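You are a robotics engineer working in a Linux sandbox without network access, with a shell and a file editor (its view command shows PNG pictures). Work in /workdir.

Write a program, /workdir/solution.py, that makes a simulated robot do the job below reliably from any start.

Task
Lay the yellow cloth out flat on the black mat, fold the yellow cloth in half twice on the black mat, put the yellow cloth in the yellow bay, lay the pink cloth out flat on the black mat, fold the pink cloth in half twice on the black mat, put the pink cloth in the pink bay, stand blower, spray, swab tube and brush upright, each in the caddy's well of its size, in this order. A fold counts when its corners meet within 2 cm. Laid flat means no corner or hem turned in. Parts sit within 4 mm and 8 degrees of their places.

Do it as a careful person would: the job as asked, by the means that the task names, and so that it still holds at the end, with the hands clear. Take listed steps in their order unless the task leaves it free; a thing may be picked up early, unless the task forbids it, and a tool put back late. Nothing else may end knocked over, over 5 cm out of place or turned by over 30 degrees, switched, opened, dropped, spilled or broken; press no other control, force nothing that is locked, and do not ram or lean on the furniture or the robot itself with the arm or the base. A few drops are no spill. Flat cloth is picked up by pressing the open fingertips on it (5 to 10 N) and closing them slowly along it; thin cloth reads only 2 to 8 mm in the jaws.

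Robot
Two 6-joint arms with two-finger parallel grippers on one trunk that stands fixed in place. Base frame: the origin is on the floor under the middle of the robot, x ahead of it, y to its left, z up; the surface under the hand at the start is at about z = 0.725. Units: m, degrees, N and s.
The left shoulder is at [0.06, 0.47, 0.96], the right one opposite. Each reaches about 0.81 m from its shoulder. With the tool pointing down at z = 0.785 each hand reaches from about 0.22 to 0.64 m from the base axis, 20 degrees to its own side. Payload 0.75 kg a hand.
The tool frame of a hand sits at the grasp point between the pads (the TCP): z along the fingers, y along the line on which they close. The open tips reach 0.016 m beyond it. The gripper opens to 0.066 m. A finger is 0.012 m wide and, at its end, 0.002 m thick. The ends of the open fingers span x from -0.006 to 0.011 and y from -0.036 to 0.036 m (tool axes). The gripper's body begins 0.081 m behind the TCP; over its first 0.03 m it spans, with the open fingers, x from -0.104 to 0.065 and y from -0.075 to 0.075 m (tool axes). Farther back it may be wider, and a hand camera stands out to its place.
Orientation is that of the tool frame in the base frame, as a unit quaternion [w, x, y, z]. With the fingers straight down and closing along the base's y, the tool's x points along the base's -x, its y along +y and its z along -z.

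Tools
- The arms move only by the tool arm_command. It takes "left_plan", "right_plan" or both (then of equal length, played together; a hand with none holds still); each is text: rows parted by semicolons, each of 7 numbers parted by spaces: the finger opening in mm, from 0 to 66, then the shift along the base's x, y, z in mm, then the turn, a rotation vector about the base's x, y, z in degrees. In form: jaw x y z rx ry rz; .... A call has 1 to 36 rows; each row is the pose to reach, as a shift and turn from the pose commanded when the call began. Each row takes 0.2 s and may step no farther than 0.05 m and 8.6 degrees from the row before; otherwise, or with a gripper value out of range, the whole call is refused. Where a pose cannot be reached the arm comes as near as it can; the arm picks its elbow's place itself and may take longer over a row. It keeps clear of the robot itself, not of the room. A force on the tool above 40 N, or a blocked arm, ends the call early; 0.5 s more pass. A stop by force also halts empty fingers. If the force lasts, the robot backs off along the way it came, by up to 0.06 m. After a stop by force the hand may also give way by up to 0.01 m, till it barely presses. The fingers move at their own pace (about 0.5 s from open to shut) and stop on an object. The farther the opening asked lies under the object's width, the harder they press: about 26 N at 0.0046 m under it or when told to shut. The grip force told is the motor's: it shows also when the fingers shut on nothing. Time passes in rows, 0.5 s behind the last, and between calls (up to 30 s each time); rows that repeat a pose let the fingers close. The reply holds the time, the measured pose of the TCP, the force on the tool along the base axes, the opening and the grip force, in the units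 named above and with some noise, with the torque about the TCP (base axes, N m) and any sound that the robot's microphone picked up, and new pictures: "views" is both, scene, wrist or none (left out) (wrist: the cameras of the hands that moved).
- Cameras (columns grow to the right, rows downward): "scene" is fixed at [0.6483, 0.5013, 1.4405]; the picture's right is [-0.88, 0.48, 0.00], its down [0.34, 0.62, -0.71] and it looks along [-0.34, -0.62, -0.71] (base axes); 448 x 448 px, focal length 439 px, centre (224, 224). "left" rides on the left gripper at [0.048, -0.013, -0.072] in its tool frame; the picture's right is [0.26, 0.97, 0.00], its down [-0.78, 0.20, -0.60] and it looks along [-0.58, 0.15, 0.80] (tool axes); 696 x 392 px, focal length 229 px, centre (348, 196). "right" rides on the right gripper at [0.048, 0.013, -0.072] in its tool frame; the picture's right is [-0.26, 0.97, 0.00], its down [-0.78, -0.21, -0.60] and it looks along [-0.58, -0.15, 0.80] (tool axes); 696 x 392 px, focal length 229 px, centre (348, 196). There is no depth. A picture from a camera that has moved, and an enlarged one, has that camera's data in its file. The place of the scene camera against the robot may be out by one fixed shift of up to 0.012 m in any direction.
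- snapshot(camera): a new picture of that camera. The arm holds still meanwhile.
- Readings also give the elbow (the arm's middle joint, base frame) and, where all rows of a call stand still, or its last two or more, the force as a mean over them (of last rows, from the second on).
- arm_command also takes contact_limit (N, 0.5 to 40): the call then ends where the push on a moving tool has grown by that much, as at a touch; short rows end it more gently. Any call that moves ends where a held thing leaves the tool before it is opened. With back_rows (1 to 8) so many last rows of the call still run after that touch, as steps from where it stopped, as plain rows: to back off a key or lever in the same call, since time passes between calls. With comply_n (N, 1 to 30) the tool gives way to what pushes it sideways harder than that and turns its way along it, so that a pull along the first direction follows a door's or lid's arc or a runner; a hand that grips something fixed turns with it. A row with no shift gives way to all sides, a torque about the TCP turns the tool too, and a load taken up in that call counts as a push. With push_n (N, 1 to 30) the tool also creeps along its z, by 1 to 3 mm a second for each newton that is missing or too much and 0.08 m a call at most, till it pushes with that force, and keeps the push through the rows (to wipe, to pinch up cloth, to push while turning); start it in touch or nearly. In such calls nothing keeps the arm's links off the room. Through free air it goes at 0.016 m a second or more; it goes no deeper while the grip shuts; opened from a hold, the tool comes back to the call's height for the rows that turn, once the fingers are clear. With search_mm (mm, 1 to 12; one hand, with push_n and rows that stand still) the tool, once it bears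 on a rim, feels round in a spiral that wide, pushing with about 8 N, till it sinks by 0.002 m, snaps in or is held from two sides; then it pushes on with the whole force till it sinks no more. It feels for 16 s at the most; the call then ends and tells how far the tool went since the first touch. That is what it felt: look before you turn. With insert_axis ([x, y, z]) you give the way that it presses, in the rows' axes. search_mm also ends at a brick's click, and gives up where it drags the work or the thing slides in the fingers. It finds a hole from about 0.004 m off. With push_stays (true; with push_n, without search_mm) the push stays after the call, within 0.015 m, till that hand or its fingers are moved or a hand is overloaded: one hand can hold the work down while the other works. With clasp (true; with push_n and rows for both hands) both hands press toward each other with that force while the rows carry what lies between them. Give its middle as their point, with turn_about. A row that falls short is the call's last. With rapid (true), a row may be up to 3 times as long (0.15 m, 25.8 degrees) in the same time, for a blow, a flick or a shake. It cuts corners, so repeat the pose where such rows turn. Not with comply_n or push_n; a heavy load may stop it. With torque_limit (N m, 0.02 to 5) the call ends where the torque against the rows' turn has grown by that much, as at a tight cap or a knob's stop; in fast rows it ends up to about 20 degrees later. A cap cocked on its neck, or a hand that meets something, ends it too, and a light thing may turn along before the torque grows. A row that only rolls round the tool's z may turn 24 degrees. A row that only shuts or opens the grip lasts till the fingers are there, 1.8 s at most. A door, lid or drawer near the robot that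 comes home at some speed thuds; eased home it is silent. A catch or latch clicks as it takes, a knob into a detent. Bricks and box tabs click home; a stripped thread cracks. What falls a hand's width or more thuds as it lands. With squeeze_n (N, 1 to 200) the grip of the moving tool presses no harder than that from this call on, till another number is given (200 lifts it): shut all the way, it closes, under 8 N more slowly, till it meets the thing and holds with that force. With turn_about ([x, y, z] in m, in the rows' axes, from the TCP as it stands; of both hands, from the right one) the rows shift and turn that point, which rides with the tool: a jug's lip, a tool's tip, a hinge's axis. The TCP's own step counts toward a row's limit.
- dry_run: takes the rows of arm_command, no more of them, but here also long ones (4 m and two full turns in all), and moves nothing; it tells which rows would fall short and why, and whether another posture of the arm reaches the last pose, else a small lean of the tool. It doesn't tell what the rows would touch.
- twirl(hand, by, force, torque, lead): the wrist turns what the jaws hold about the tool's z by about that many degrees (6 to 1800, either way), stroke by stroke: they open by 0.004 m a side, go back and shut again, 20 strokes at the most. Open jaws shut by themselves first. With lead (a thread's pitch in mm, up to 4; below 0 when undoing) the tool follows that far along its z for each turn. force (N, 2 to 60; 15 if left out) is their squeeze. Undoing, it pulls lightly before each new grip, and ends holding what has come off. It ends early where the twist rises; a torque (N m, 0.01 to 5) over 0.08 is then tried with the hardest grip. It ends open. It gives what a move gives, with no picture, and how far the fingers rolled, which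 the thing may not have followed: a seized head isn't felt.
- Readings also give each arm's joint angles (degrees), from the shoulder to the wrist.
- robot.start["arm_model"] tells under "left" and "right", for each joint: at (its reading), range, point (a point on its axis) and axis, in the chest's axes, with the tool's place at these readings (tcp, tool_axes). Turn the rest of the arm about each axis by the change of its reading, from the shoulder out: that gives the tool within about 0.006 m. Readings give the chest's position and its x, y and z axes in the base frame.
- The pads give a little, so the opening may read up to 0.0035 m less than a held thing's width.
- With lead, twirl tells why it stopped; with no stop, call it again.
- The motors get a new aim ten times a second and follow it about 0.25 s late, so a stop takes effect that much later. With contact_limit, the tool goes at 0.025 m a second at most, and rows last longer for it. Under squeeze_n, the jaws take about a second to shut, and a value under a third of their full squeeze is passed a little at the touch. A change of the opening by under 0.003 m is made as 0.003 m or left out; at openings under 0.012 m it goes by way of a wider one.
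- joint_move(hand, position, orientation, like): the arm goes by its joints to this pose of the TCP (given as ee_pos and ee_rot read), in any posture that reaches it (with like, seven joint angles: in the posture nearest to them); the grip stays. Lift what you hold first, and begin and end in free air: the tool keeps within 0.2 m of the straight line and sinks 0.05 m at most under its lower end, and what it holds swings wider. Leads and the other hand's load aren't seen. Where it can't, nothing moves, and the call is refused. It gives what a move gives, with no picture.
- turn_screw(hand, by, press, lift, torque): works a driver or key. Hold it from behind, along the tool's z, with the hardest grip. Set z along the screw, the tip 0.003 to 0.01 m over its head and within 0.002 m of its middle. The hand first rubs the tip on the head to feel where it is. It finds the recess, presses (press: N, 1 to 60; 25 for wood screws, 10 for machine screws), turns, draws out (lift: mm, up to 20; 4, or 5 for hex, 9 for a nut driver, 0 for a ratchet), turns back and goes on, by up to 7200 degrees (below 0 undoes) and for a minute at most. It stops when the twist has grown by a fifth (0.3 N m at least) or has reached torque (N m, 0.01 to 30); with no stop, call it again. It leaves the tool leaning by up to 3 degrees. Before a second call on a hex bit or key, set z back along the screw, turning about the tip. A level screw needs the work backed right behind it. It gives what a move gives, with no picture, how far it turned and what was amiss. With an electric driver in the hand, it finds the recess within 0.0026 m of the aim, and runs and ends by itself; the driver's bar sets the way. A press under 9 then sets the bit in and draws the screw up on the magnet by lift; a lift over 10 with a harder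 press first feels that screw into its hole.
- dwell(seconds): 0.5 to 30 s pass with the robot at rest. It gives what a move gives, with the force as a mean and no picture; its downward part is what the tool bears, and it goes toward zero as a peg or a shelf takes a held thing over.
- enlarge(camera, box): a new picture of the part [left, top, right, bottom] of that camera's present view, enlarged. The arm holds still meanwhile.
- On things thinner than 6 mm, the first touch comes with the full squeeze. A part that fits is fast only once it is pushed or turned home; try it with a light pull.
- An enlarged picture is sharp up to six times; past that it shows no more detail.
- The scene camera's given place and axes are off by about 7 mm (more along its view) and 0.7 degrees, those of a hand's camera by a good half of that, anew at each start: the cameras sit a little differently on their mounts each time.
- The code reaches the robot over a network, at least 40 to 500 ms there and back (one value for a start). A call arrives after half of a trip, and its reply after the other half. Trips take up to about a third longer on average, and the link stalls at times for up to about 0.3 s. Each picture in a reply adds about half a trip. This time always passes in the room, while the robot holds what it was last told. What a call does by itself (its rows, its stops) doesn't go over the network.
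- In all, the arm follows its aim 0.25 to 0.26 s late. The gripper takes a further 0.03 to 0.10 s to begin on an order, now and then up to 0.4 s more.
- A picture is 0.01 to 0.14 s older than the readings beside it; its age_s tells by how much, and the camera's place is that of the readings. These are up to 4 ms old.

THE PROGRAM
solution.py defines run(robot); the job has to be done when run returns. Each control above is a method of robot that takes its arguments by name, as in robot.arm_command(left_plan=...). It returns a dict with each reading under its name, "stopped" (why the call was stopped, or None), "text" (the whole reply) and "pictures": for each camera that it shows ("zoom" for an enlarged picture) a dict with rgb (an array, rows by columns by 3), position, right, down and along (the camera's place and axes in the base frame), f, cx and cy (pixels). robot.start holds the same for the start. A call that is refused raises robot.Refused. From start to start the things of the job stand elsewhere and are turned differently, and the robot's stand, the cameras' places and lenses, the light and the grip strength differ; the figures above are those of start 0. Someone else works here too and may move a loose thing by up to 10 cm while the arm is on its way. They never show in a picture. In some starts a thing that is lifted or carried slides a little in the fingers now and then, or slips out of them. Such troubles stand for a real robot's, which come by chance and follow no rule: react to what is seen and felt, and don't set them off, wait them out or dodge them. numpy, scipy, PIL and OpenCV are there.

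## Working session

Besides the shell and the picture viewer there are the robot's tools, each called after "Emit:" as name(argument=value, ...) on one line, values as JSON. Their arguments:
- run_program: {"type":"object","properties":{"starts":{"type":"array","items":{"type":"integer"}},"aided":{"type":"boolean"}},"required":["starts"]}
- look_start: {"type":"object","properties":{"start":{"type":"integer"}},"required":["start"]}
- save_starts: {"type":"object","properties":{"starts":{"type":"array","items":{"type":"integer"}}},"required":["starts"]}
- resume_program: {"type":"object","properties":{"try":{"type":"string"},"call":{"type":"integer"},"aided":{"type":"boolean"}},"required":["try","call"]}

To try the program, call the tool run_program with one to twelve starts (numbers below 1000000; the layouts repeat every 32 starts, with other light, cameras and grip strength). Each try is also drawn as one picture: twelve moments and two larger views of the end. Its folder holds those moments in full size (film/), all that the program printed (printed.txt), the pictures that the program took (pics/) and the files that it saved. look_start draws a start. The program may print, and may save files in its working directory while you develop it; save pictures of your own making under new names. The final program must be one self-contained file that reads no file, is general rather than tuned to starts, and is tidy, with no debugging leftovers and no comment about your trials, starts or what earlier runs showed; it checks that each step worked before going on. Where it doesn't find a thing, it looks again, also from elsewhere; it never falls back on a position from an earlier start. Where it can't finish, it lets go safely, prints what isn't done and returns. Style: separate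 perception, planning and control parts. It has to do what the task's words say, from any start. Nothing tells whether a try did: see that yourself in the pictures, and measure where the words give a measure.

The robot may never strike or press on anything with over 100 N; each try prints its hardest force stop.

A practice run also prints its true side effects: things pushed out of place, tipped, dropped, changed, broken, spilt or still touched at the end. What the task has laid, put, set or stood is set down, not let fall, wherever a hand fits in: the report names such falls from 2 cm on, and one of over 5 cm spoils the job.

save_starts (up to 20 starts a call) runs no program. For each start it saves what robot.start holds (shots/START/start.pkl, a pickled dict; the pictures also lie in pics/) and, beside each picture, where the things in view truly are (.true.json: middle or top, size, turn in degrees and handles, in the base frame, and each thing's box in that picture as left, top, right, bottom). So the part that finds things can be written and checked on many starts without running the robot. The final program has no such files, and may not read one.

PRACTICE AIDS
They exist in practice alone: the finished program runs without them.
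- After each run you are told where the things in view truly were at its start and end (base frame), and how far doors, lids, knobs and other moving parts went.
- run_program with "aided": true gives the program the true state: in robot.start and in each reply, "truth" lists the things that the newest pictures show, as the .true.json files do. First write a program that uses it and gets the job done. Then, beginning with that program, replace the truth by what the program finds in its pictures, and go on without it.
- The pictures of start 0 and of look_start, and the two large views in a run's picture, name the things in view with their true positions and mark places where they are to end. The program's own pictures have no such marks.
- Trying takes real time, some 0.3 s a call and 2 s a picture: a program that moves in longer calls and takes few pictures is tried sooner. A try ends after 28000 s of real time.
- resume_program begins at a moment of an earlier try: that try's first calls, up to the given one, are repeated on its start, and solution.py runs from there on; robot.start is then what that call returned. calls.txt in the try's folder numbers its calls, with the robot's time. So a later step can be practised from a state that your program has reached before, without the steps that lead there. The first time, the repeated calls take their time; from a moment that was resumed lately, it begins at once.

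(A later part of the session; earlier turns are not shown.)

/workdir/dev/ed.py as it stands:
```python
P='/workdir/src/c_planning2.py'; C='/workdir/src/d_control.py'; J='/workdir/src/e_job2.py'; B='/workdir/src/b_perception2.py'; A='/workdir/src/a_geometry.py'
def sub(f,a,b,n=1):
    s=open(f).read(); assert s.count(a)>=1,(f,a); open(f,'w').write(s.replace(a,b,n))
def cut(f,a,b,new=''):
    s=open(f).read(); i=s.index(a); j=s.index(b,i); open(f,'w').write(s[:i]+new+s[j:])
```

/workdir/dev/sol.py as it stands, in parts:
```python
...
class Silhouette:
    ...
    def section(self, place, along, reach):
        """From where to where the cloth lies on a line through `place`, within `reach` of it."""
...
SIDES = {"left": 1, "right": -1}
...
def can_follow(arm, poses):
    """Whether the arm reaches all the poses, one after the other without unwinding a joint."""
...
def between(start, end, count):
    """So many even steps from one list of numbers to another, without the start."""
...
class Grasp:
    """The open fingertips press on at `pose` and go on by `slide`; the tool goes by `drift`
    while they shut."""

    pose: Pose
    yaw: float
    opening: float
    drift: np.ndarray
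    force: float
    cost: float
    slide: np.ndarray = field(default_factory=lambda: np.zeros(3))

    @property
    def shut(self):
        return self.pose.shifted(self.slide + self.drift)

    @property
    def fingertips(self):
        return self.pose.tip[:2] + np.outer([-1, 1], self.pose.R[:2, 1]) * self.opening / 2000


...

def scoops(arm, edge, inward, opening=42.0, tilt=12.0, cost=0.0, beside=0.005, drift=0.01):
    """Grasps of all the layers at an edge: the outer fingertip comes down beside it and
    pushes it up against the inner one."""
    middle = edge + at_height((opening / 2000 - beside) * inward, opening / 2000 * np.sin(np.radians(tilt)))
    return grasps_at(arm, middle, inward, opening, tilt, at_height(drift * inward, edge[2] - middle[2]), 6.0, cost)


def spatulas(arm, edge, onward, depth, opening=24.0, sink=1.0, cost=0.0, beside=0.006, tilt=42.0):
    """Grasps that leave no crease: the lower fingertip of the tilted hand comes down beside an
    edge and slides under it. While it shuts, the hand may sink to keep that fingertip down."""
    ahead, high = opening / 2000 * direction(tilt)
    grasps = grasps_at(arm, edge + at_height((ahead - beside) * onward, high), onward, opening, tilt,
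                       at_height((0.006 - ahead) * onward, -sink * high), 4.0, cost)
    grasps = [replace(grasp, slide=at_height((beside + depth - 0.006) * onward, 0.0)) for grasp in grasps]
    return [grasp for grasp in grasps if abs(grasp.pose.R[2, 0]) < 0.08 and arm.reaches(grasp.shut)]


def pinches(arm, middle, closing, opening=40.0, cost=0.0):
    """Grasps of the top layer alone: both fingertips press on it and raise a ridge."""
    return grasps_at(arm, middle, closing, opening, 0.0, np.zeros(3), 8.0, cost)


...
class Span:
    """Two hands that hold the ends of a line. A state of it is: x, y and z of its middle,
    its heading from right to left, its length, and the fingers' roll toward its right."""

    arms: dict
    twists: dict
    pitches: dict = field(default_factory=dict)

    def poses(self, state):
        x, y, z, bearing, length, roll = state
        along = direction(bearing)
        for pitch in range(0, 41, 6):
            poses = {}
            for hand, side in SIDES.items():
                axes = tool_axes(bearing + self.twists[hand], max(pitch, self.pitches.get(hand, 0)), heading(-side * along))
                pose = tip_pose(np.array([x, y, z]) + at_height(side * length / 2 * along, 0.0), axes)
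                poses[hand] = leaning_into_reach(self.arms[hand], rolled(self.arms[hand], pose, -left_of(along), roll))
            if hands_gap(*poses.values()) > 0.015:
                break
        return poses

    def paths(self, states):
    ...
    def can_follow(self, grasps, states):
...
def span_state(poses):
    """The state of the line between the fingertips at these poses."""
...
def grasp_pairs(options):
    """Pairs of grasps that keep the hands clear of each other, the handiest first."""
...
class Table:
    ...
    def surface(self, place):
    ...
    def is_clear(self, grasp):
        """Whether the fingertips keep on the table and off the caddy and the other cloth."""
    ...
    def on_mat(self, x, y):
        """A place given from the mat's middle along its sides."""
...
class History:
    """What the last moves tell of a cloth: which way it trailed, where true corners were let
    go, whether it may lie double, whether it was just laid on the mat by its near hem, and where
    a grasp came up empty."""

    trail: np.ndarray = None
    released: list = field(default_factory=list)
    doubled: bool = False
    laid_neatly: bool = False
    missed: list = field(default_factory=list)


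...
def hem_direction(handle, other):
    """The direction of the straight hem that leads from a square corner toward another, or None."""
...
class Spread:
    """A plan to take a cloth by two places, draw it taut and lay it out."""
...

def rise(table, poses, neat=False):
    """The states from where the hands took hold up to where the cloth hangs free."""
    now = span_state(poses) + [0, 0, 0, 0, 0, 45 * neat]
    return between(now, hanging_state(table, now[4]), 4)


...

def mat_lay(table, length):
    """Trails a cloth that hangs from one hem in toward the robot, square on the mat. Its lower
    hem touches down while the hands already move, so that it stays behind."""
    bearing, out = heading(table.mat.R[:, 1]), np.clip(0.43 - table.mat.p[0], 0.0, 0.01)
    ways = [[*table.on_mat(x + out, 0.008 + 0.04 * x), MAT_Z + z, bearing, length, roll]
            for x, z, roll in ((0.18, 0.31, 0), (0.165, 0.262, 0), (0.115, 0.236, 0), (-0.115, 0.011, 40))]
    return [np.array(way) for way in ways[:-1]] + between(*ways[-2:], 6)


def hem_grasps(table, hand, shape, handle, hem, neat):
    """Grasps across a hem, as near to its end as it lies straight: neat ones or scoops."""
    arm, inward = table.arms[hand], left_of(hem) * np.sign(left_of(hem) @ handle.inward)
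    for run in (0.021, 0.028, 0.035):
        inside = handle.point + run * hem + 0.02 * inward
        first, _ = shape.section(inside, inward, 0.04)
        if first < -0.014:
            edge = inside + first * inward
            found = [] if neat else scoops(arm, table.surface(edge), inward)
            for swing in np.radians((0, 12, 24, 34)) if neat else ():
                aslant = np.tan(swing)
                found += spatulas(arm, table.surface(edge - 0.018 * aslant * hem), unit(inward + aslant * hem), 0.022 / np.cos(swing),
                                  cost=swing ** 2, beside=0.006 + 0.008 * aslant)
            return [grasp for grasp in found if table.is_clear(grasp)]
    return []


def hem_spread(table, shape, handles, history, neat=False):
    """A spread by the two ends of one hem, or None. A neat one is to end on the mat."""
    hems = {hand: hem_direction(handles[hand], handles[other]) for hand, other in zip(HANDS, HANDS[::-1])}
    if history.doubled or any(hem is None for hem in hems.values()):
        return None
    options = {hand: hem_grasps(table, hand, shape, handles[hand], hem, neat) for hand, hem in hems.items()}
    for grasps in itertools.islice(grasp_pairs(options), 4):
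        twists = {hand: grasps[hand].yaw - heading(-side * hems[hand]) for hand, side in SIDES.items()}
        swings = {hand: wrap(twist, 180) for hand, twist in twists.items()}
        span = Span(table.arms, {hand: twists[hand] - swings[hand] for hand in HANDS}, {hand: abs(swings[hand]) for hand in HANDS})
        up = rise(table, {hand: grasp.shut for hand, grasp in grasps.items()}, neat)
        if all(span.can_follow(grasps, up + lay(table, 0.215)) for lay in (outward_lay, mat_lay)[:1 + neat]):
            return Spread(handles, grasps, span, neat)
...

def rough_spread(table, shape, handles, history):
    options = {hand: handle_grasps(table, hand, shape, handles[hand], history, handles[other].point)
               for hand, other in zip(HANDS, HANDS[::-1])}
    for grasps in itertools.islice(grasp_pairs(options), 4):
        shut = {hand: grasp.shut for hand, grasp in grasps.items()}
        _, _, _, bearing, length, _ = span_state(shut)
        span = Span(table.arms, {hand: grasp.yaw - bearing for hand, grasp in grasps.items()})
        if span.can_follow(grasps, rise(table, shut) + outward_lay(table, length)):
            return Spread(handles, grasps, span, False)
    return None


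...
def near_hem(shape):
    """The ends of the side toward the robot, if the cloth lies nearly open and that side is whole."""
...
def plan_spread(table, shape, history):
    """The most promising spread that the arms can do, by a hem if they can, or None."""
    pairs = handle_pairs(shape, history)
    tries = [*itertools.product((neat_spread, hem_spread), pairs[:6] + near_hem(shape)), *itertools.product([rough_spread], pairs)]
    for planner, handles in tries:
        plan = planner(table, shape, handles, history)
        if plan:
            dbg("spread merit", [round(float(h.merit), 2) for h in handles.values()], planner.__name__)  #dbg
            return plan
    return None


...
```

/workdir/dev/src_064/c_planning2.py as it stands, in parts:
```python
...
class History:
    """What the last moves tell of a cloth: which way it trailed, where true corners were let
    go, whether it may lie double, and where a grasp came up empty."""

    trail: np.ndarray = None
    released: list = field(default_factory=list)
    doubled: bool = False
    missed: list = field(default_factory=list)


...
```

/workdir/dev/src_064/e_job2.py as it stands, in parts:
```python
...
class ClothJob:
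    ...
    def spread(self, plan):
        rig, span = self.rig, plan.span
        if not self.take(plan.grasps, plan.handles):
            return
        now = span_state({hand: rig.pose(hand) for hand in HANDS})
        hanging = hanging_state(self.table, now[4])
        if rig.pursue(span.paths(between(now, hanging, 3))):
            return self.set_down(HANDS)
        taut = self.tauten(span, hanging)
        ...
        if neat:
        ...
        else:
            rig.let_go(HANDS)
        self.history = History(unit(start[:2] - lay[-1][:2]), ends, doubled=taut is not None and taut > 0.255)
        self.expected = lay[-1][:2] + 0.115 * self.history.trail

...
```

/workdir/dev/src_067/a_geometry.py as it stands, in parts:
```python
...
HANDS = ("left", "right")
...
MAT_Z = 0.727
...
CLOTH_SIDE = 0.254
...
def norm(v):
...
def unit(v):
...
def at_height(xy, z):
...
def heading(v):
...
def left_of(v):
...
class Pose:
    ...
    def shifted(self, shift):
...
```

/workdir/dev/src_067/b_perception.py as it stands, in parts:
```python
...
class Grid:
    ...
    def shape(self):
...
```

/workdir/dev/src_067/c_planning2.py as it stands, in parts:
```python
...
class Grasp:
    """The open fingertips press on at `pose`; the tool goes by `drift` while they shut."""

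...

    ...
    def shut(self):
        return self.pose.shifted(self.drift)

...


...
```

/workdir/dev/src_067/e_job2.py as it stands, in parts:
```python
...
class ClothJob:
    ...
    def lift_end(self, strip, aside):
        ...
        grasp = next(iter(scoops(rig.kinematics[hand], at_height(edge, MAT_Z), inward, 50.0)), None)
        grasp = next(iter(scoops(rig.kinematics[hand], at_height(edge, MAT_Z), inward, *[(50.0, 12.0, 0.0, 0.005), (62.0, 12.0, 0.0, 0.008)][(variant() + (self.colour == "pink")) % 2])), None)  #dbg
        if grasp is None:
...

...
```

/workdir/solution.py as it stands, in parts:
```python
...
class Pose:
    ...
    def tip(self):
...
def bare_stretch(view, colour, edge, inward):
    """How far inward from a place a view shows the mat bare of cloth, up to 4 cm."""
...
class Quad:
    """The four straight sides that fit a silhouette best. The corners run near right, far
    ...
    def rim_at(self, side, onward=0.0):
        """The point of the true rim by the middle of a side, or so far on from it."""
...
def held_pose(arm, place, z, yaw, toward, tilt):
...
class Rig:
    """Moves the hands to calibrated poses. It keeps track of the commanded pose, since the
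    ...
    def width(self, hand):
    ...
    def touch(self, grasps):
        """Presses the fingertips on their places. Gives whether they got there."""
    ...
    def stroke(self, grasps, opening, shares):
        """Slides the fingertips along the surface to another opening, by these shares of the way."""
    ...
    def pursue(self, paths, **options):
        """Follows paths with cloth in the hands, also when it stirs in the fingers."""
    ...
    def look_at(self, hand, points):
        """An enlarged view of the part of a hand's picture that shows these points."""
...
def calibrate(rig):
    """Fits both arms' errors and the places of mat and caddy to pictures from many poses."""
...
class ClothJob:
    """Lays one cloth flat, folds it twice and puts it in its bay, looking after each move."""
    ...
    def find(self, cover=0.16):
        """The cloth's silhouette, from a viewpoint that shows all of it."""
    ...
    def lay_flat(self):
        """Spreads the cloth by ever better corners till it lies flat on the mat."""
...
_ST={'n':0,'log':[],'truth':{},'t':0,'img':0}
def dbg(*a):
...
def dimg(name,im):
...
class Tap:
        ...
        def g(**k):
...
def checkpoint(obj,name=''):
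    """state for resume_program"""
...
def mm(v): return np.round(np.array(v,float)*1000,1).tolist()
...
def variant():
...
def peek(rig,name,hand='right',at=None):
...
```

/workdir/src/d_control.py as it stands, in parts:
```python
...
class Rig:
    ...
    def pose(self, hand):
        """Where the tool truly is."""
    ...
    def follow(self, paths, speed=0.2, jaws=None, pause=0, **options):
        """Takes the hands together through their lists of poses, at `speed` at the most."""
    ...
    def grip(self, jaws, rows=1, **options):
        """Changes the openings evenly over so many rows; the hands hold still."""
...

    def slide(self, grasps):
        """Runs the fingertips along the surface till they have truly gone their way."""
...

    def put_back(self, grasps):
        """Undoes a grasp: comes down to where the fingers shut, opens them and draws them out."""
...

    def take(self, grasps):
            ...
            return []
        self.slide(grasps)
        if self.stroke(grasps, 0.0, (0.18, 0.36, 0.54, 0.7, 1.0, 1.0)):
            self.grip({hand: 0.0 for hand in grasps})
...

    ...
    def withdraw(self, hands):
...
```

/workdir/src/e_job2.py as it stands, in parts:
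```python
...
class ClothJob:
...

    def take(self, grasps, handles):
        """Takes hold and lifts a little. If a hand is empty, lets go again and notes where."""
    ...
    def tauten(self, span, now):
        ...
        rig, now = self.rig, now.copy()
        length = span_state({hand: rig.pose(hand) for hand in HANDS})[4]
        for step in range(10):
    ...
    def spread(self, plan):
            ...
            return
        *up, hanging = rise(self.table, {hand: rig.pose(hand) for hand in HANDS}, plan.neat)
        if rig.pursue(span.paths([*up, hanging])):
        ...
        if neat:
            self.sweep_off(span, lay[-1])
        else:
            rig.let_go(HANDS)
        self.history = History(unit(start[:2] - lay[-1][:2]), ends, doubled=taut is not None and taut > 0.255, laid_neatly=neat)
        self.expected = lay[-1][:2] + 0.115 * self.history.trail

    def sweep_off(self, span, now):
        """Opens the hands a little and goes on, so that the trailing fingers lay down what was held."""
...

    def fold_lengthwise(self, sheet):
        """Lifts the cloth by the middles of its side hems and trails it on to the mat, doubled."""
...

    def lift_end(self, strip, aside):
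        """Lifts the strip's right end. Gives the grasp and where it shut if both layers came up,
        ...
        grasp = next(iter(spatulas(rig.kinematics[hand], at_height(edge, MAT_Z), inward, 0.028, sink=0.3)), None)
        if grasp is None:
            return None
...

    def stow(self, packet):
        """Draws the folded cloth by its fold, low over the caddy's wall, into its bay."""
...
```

View /workdir/view/a.png

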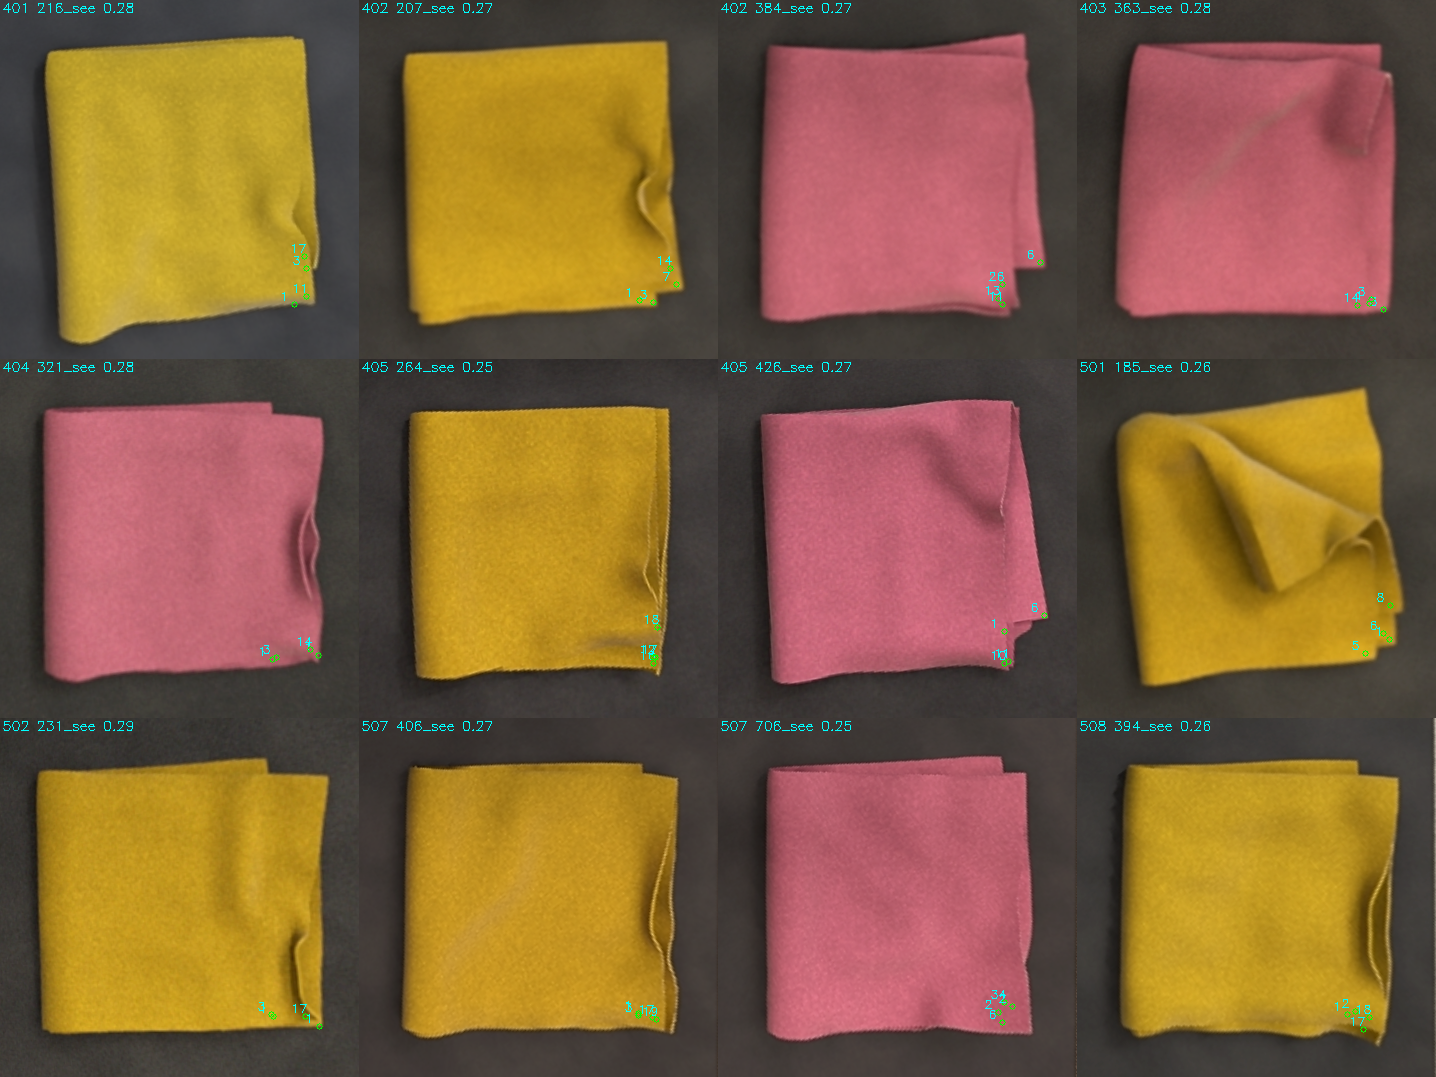

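```bash
cd /workdir; grep -h "lift2 opening" runs/06[5-7]*/dbg.txt | awk '{print $5,$7,$9}' | sort -n | tr '\n' ';'; cat dev/mont.py; ls runs/065*/d/*lift2.png | wc -l
```

```text
50.0 13.0 2.7;50.0 33.0 2.8;50.0 34.0 4.4;50.0 35.0 2.5;50.0 37.0 2.2;50.0 4.0 7.4;50.0 40.0 6.1;62.0 11.0 2.0;62.0 14.0 2.8;62.0 35.0 3.5;62.0 40.0 2.4;62.0 40.0 8.4;62.0 9.0 2.2;"""mont.py size cols RUN:n,n,... : the planning picture at those calls"""
import cv2,glob,numpy as np,sys
H=int(sys.argv[1]); cols=int(sys.argv[2]); ims=[]
for a in sys.argv[3:]:
    r,ns=a.split(':')
    for n in ns.split(','):
        for f in sorted(glob.glob(f'/workdir/runs/{r.replace("_","_start")}/d/{int(n):03d}_*.png'))[-1:]:
            im=cv2.imread(f); im=np.clip(im*1.3,0,255).astype(np.uint8); m=min(im.shape[:2]); im=cv2.resize(im[:m,:m],(H,H),interpolation=cv2.INTER_AREA)
            cv2.putText(im,r[-3:]+' '+f.split('/')[-1][:-4],(2,11),0,0.45,(255,255,0),1); ims.append(im)
while len(ims)%cols: ims.append(np.zeros((H,H,3),np.uint8))
cv2.imwrite('/workdir/view/a.png',np.vstack([np.hstack(ims[i:i+cols]) for i in range(0,len(ims),cols)]))
13
```

```bash
cd /workdir; cp -r src dev/src_073; cat > /tmp/e.py <<'E'
exec(open('/workdir/dev/ed.py').read())
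old=lambda f,a,b:(lambda s:s[s.index(a):s.index(b,s.index(a))])(open('/workdir/dev/src_067/'+f).read())
# planning
sub(P,'''    """The open fingertips press on at `pose` and go on by `slide`; the tool goes by `drift`
    while they shut."""''','''    """The open fingertips press on at `pose`; the tool goes by `drift` while they shut."""''')
sub(P,"    slide: np.ndarray = field(default_factory=lambda: np.zeros(3))\n","")
sub(P,"self.pose.shifted(self.slide + self.drift)","self.pose.shifted(self.drift)")
cut(P,"def spatulas(","def pinches(")
sub(P,"beside=0.005, drift=0.01):","beside=0.005, drift=0.01, force=6.0):")
sub(P,"edge[2] - middle[2]), 6.0, cost)","edge[2] - middle[2]), force, cost)")
sub(P,"    pitches: dict = field(default_factory=dict)\n","")
sub(P,"max(pitch, self.pitches.get(hand, 0))","pitch")
sub(P,'''go, whether it may lie double, whether it was just laid on the mat by its near hem, and where
    a grasp came up empty."""''','''go, whether it may lie double, and where a grasp came up empty."""''')
sub(P,"    laid_neatly: bool = False\n","")
sub(P,"def rise(table, poses, neat=False):","def rise(table, poses):")
sub(P,"    now = span_state(poses) + [0, 0, 0, 0, 0, 45 * neat]\n","    now = span_state(poses)\n")
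cut(P,"def mat_lay(","def rough_spread(",'''def mat_lay(table, length):
    """Trails a cloth that hangs from one hem out over the mat, square with it. Its lower hem
    touches down while the hands already move, so that it stays behind."""
    bearing, hanging = heading(table.mat.R[:, 1]), CLOTH_SIDE - 0.026
    near = max(-0.018, 0.415 - table.mat.p[0]) - CLOTH_SIDE / 2
    ways = [[*table.on_mat(max(near + x, 0.25 - table.mat.p[0]), 0.022), MAT_Z + z, bearing, length, 0.0]
            for x, z in ((-0.05, hanging + 0.07), (-0.038, hanging + 0.034), (0.012, hanging + 0.008), (hanging, 0.016))]
    return [np.array(way) for way in ways[:-1]] + between(*ways[-2:], 6)


def hem_grasps(table, hand, shape, handle, hem, history):
    """Scoops across a hem, as near to its end as it lies straight; after a miss, farther in."""
    inward = left_of(hem) * np.sign(left_of(hem) @ handle.inward)
    misses = sum(norm(handle.point - place) < 0.03 for place in history.missed)
    for run in (0.021, 0.028, 0.035):
        inside = handle.point + run * hem + 0.02 * inward
        first, _ = shape.section(inside, inward, 0.04)
        if first < -0.014:
            found = scoops(table.arms[hand], table.surface(inside + first * inward), inward, tilt=(12.0, 3.0)[misses % 2])
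            return [grasp for grasp in found if table.is_clear(grasp)]
    return []


def hem_spread(table, shape, handles, history):
    """A spread by the two ends of one hem, which is to end on the mat, or None."""
    hems = {hand: hem_direction(handles[hand], handles[other]) for hand, other in zip(HANDS, HANDS[::-1])}
    if history.doubled or any(hem is None for hem in hems.values()):
        return None
    options = {hand: hem_grasps(table, hand, shape, handles[hand], hem, history) for hand, hem in hems.items()}
    for grasps in itertools.islice(grasp_pairs(options), 4):
        span = Span(table.arms, {hand: grasps[hand].yaw - heading(-side * hems[hand]) for hand, side in SIDES.items()})
        up = rise(table, {hand: grasp.shut for hand, grasp in grasps.items()})
        if all(span.can_follow(grasps, up + lay(table, 0.215)) for lay in (outward_lay, mat_lay)):
            return Spread(handles, grasps, span, True)
    return None


''')
sub(P,'''    tries = [*itertools.product((neat_spread, hem_spread), pairs[:6] + near_hem(shape)), *itertools.product([rough_spread], pairs)]
    for planner, handles in tries:''','''    for planner, handles in [*itertools.product([hem_spread], pairs[:6] + near_hem(shape)), *itertools.product([rough_spread], pairs)]:''')
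# control
cut(C,"    def slide(","    def take(",old('d_control.py',"    def put_back(","    def take("))
sub(C,"        self.slide(grasps)\n","")
# job
sub(J,"for hand in HANDS}, plan.neat)","for hand in HANDS})")
sub(J,"            self.sweep_off(span, lay[-1])\n        else:","            self.sweep_off(span, lay)\n        else:")
sub(J,", doubled=taut is not None and taut > 0.255, laid_neatly=neat)",", doubled=taut is not None and taut > 0.255)")
cut(J,"    def sweep_off(","    def fold_lengthwise(",'''    def sweep_off(self, span, lay):
        """Opens the hands a little and goes on, so that the trailing fingers lay down what was held."""
        now, onward = lay[-1], np.array([*unit(lay[-1][:2] - lay[-2][:2]), 0.0, 0.0, 0.0, 0.0])
        self.rig.grip({hand: 18.0 for hand in HANDS})
        self.rig.follow(span.paths([now + 0.03 * onward + [0, 0, 0.002, 0, 0, 0],
                                    now + 0.04 * onward + [0, 0, 0.05, 0, 0.03, -now[5]]]), speed=0.08)
        self.rig.withdraw(HANDS)

''')
sub(J,"        self.sweep_off(span, lay[-1])\n","        self.sweep_off(span, lay)\n")
cut(J,"    def lift_end(","    def stow(",old('e_job2.py',"    def lift_end(","    def stow("))
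cut(J,'        grasp = next(iter(scoops(rig.kinematics[hand], at_height(edge, MAT_Z), inward, *[','        if grasp is None')
E
python3 /tmp/e.py; cat dev/build.py | head -40; cat dev/tr.py; grep -n "CLOTH_Z\|MAT_Z =" src/a_geometry.py src/b_perception.py | head
```

```text
"""build.py [exp file]: dev build keeps #dbg lines; 'final' strips them"""
import sys,glob,re
src=''.join(open(f).read() for f in sorted(glob.glob('/workdir/src/*.py')))
mode=sys.argv[1] if len(sys.argv)>1 else 'dev'
if mode=='final':
    out='\n'.join(l for l in src.split('\n') if not l.rstrip().endswith('#dbg'))
    open('/workdir/solution.py','w').write(out)
else:
    out=src+'\n\n'+open('/workdir/dev/dbg.py').read()
    open('/workdir/dev/sol.py','w').write(out)
    if mode=='lib': sys.exit()
    if mode!='dev': out+='\n\n'+open(mode).read()
    out+='\n\nrun=wrap_run(run)\n'
    open('/workdir/solution.py','w').write(out)
"""tr.py RUN: one token per move"""
import sys,glob,re
for r in sorted(glob.glob('/workdir/runs/'+sys.argv[1]+'*')):
    out=[]
    for l in open(r+'/dbg.txt'):
        m=re.match(r'\[(\d+) (\d+)s\] (.*)',l)
        if not m: continue
        n,t,x=m.groups(); w=x.split()
        if w[0]=='see': out.append(f' {n}:{w[1][0]}{int(100*float(w[5] if len(w)>4 else w[3]))}')
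        elif w[0]=='spread' and w[1]=='merit': out.append('>'+{'True':'H','False':'R'}.get(w[-1],w[-1][0].upper()))
        elif w[0]=='drag': out.append('>D')
        elif w[0]=='smooth': out.append('s')
        elif w[0]=='MISSED': out.append('miss')
        elif w[0]=='SET': out.append('setdown')
        elif w[0]=='STOP': out.append('!'+('left' if 'left the tool' in x else 'F' if 'force' in x.split('time')[0] else 'reach'))
        elif w[0]=='lifted': out.append('('+','.join(re.findall(r'\], ([\d.]+)\)',x))+')')
        elif w[0]=='taut': out.append('n' if w[2]=='True' else 'o')
        elif w[0]=='fold1': out.append('>FOLD1')
        elif w[0]=='lift2': out.append('>L'+w[4])
        elif w[0]=='PAIRS': out.append(x[5:].replace(' ',''))
        elif w[0]=='REL': out.append(' REL'+re.search(r'max (\d+)',x).group(1))
        elif w[0] in('UNFINISHED','Traceback'): out.append(' '+w[0])
    print(r.split('start')[1],''.join(out))
src/a_geometry.py:21:MAT_Z = 0.727
src/a_geometry.py:23:CLOTH_Z = 0.729
```

```bash
cd /workdir; cat > dev/x41.py <<'E'
VARS=[(42,12,5,10,6),(42,4.5,5,21,9),(32,6,4,16,9),(54,3.5,5,27,9),(42,7.5,5,15,9)]
def sample(job,strip,side,aside,v):
    rig=job.rig; o,t,b,d,f=VARS[v]; inward=strip.inward(side); edge=strip.rim_at(side,aside)
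    opts=[(g.cost,h,g) for h in HANDS for g in scoops(rig.kinematics[h],at_height(edge,MAT_Z),inward,o,t,0.0,b/1000,d/1000,f)[:1]]
    if not opts: return
    _,hand,grasp=min(opts,key=lambda x:x[0])
    if not rig.touch({hand:grasp}): rig.withdraw([hand]); return
    P=rig.pose(hand); tilt=np.degrees(np.arcsin(P.R[2,1]*np.sign(P.R[:2,1]@inward)))
    rig.stroke({hand:grasp},0.0,(0.18,0.36,0.54,0.7,1.0,1.0)); w=rig.width(hand); went=(rig.pose(hand).tip-P.tip)[:2]@inward
    peek(rig,'shut%d'%v,hand)
    lifted=held_pose(rig.kinematics[hand],rig.pose(hand).tip[:2]+0.018*inward,MAT_Z+0.03,grasp.yaw,inward,8)
    rig.pursue({hand:[lifted]},speed=0.1,pause=1)
    view=rig.look_at(hand,[at_height(edge+a*inward+b*left_of(inward),z) for a in (-0.02,0.06) for b in (-0.03,0.03) for z in (MAT_Z,lifted.tip[2])])
    bare=bare_stretch(view,job.colour,edge,inward)
    dimg('lift%d'%v,cv2.resize(np.clip(view.rgb*1.5,0,255).astype(np.uint8),(400,300)))
    dbg('SAMPLE',v,'side',side,hand,'lean %.0f'%np.degrees(np.arcsin(abs(P.R[2,0]))),'tilt %.1f'%tilt,'went',mm(went),'w',mm(w),mm(rig.width(hand)),'bare',mm(bare))
    rig.put_back({hand:grasp})
def run(robot):
    rig=Rig(robot); calibrate(rig); ClothJob.MOVES=10; job=ClothJob(rig,'yellow'); _ST['cloth']='yellow'
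    try: sheet=job.lay_flat()
    except Unfinished as e: dbg('UNFINISHED',e); return
    checkpoint(job,'flat'); strip=job.fold_lengthwise(sheet)
    if strip is None: return
    for k,(side,aside) in enumerate([(0,0),(2,0),(1,-0.075),(1,0.075),(1,0.0),(0,-0.03),(2,0.03),(1,-0.04),(1,0.04),(0,0.03)]):
        if _ST['t']>520: break
        sample(job,strip,side,aside,(k+variant())%5)
        strip=Quad(job.find(0.14))
E
python3 dev/build.py dev/x41.py; python3 -m pyflakes solution.py 2>/dev/null | head; python3 -c "import ast;ast.parse(open('solution.py').read())"
```

```text
(no output)
```

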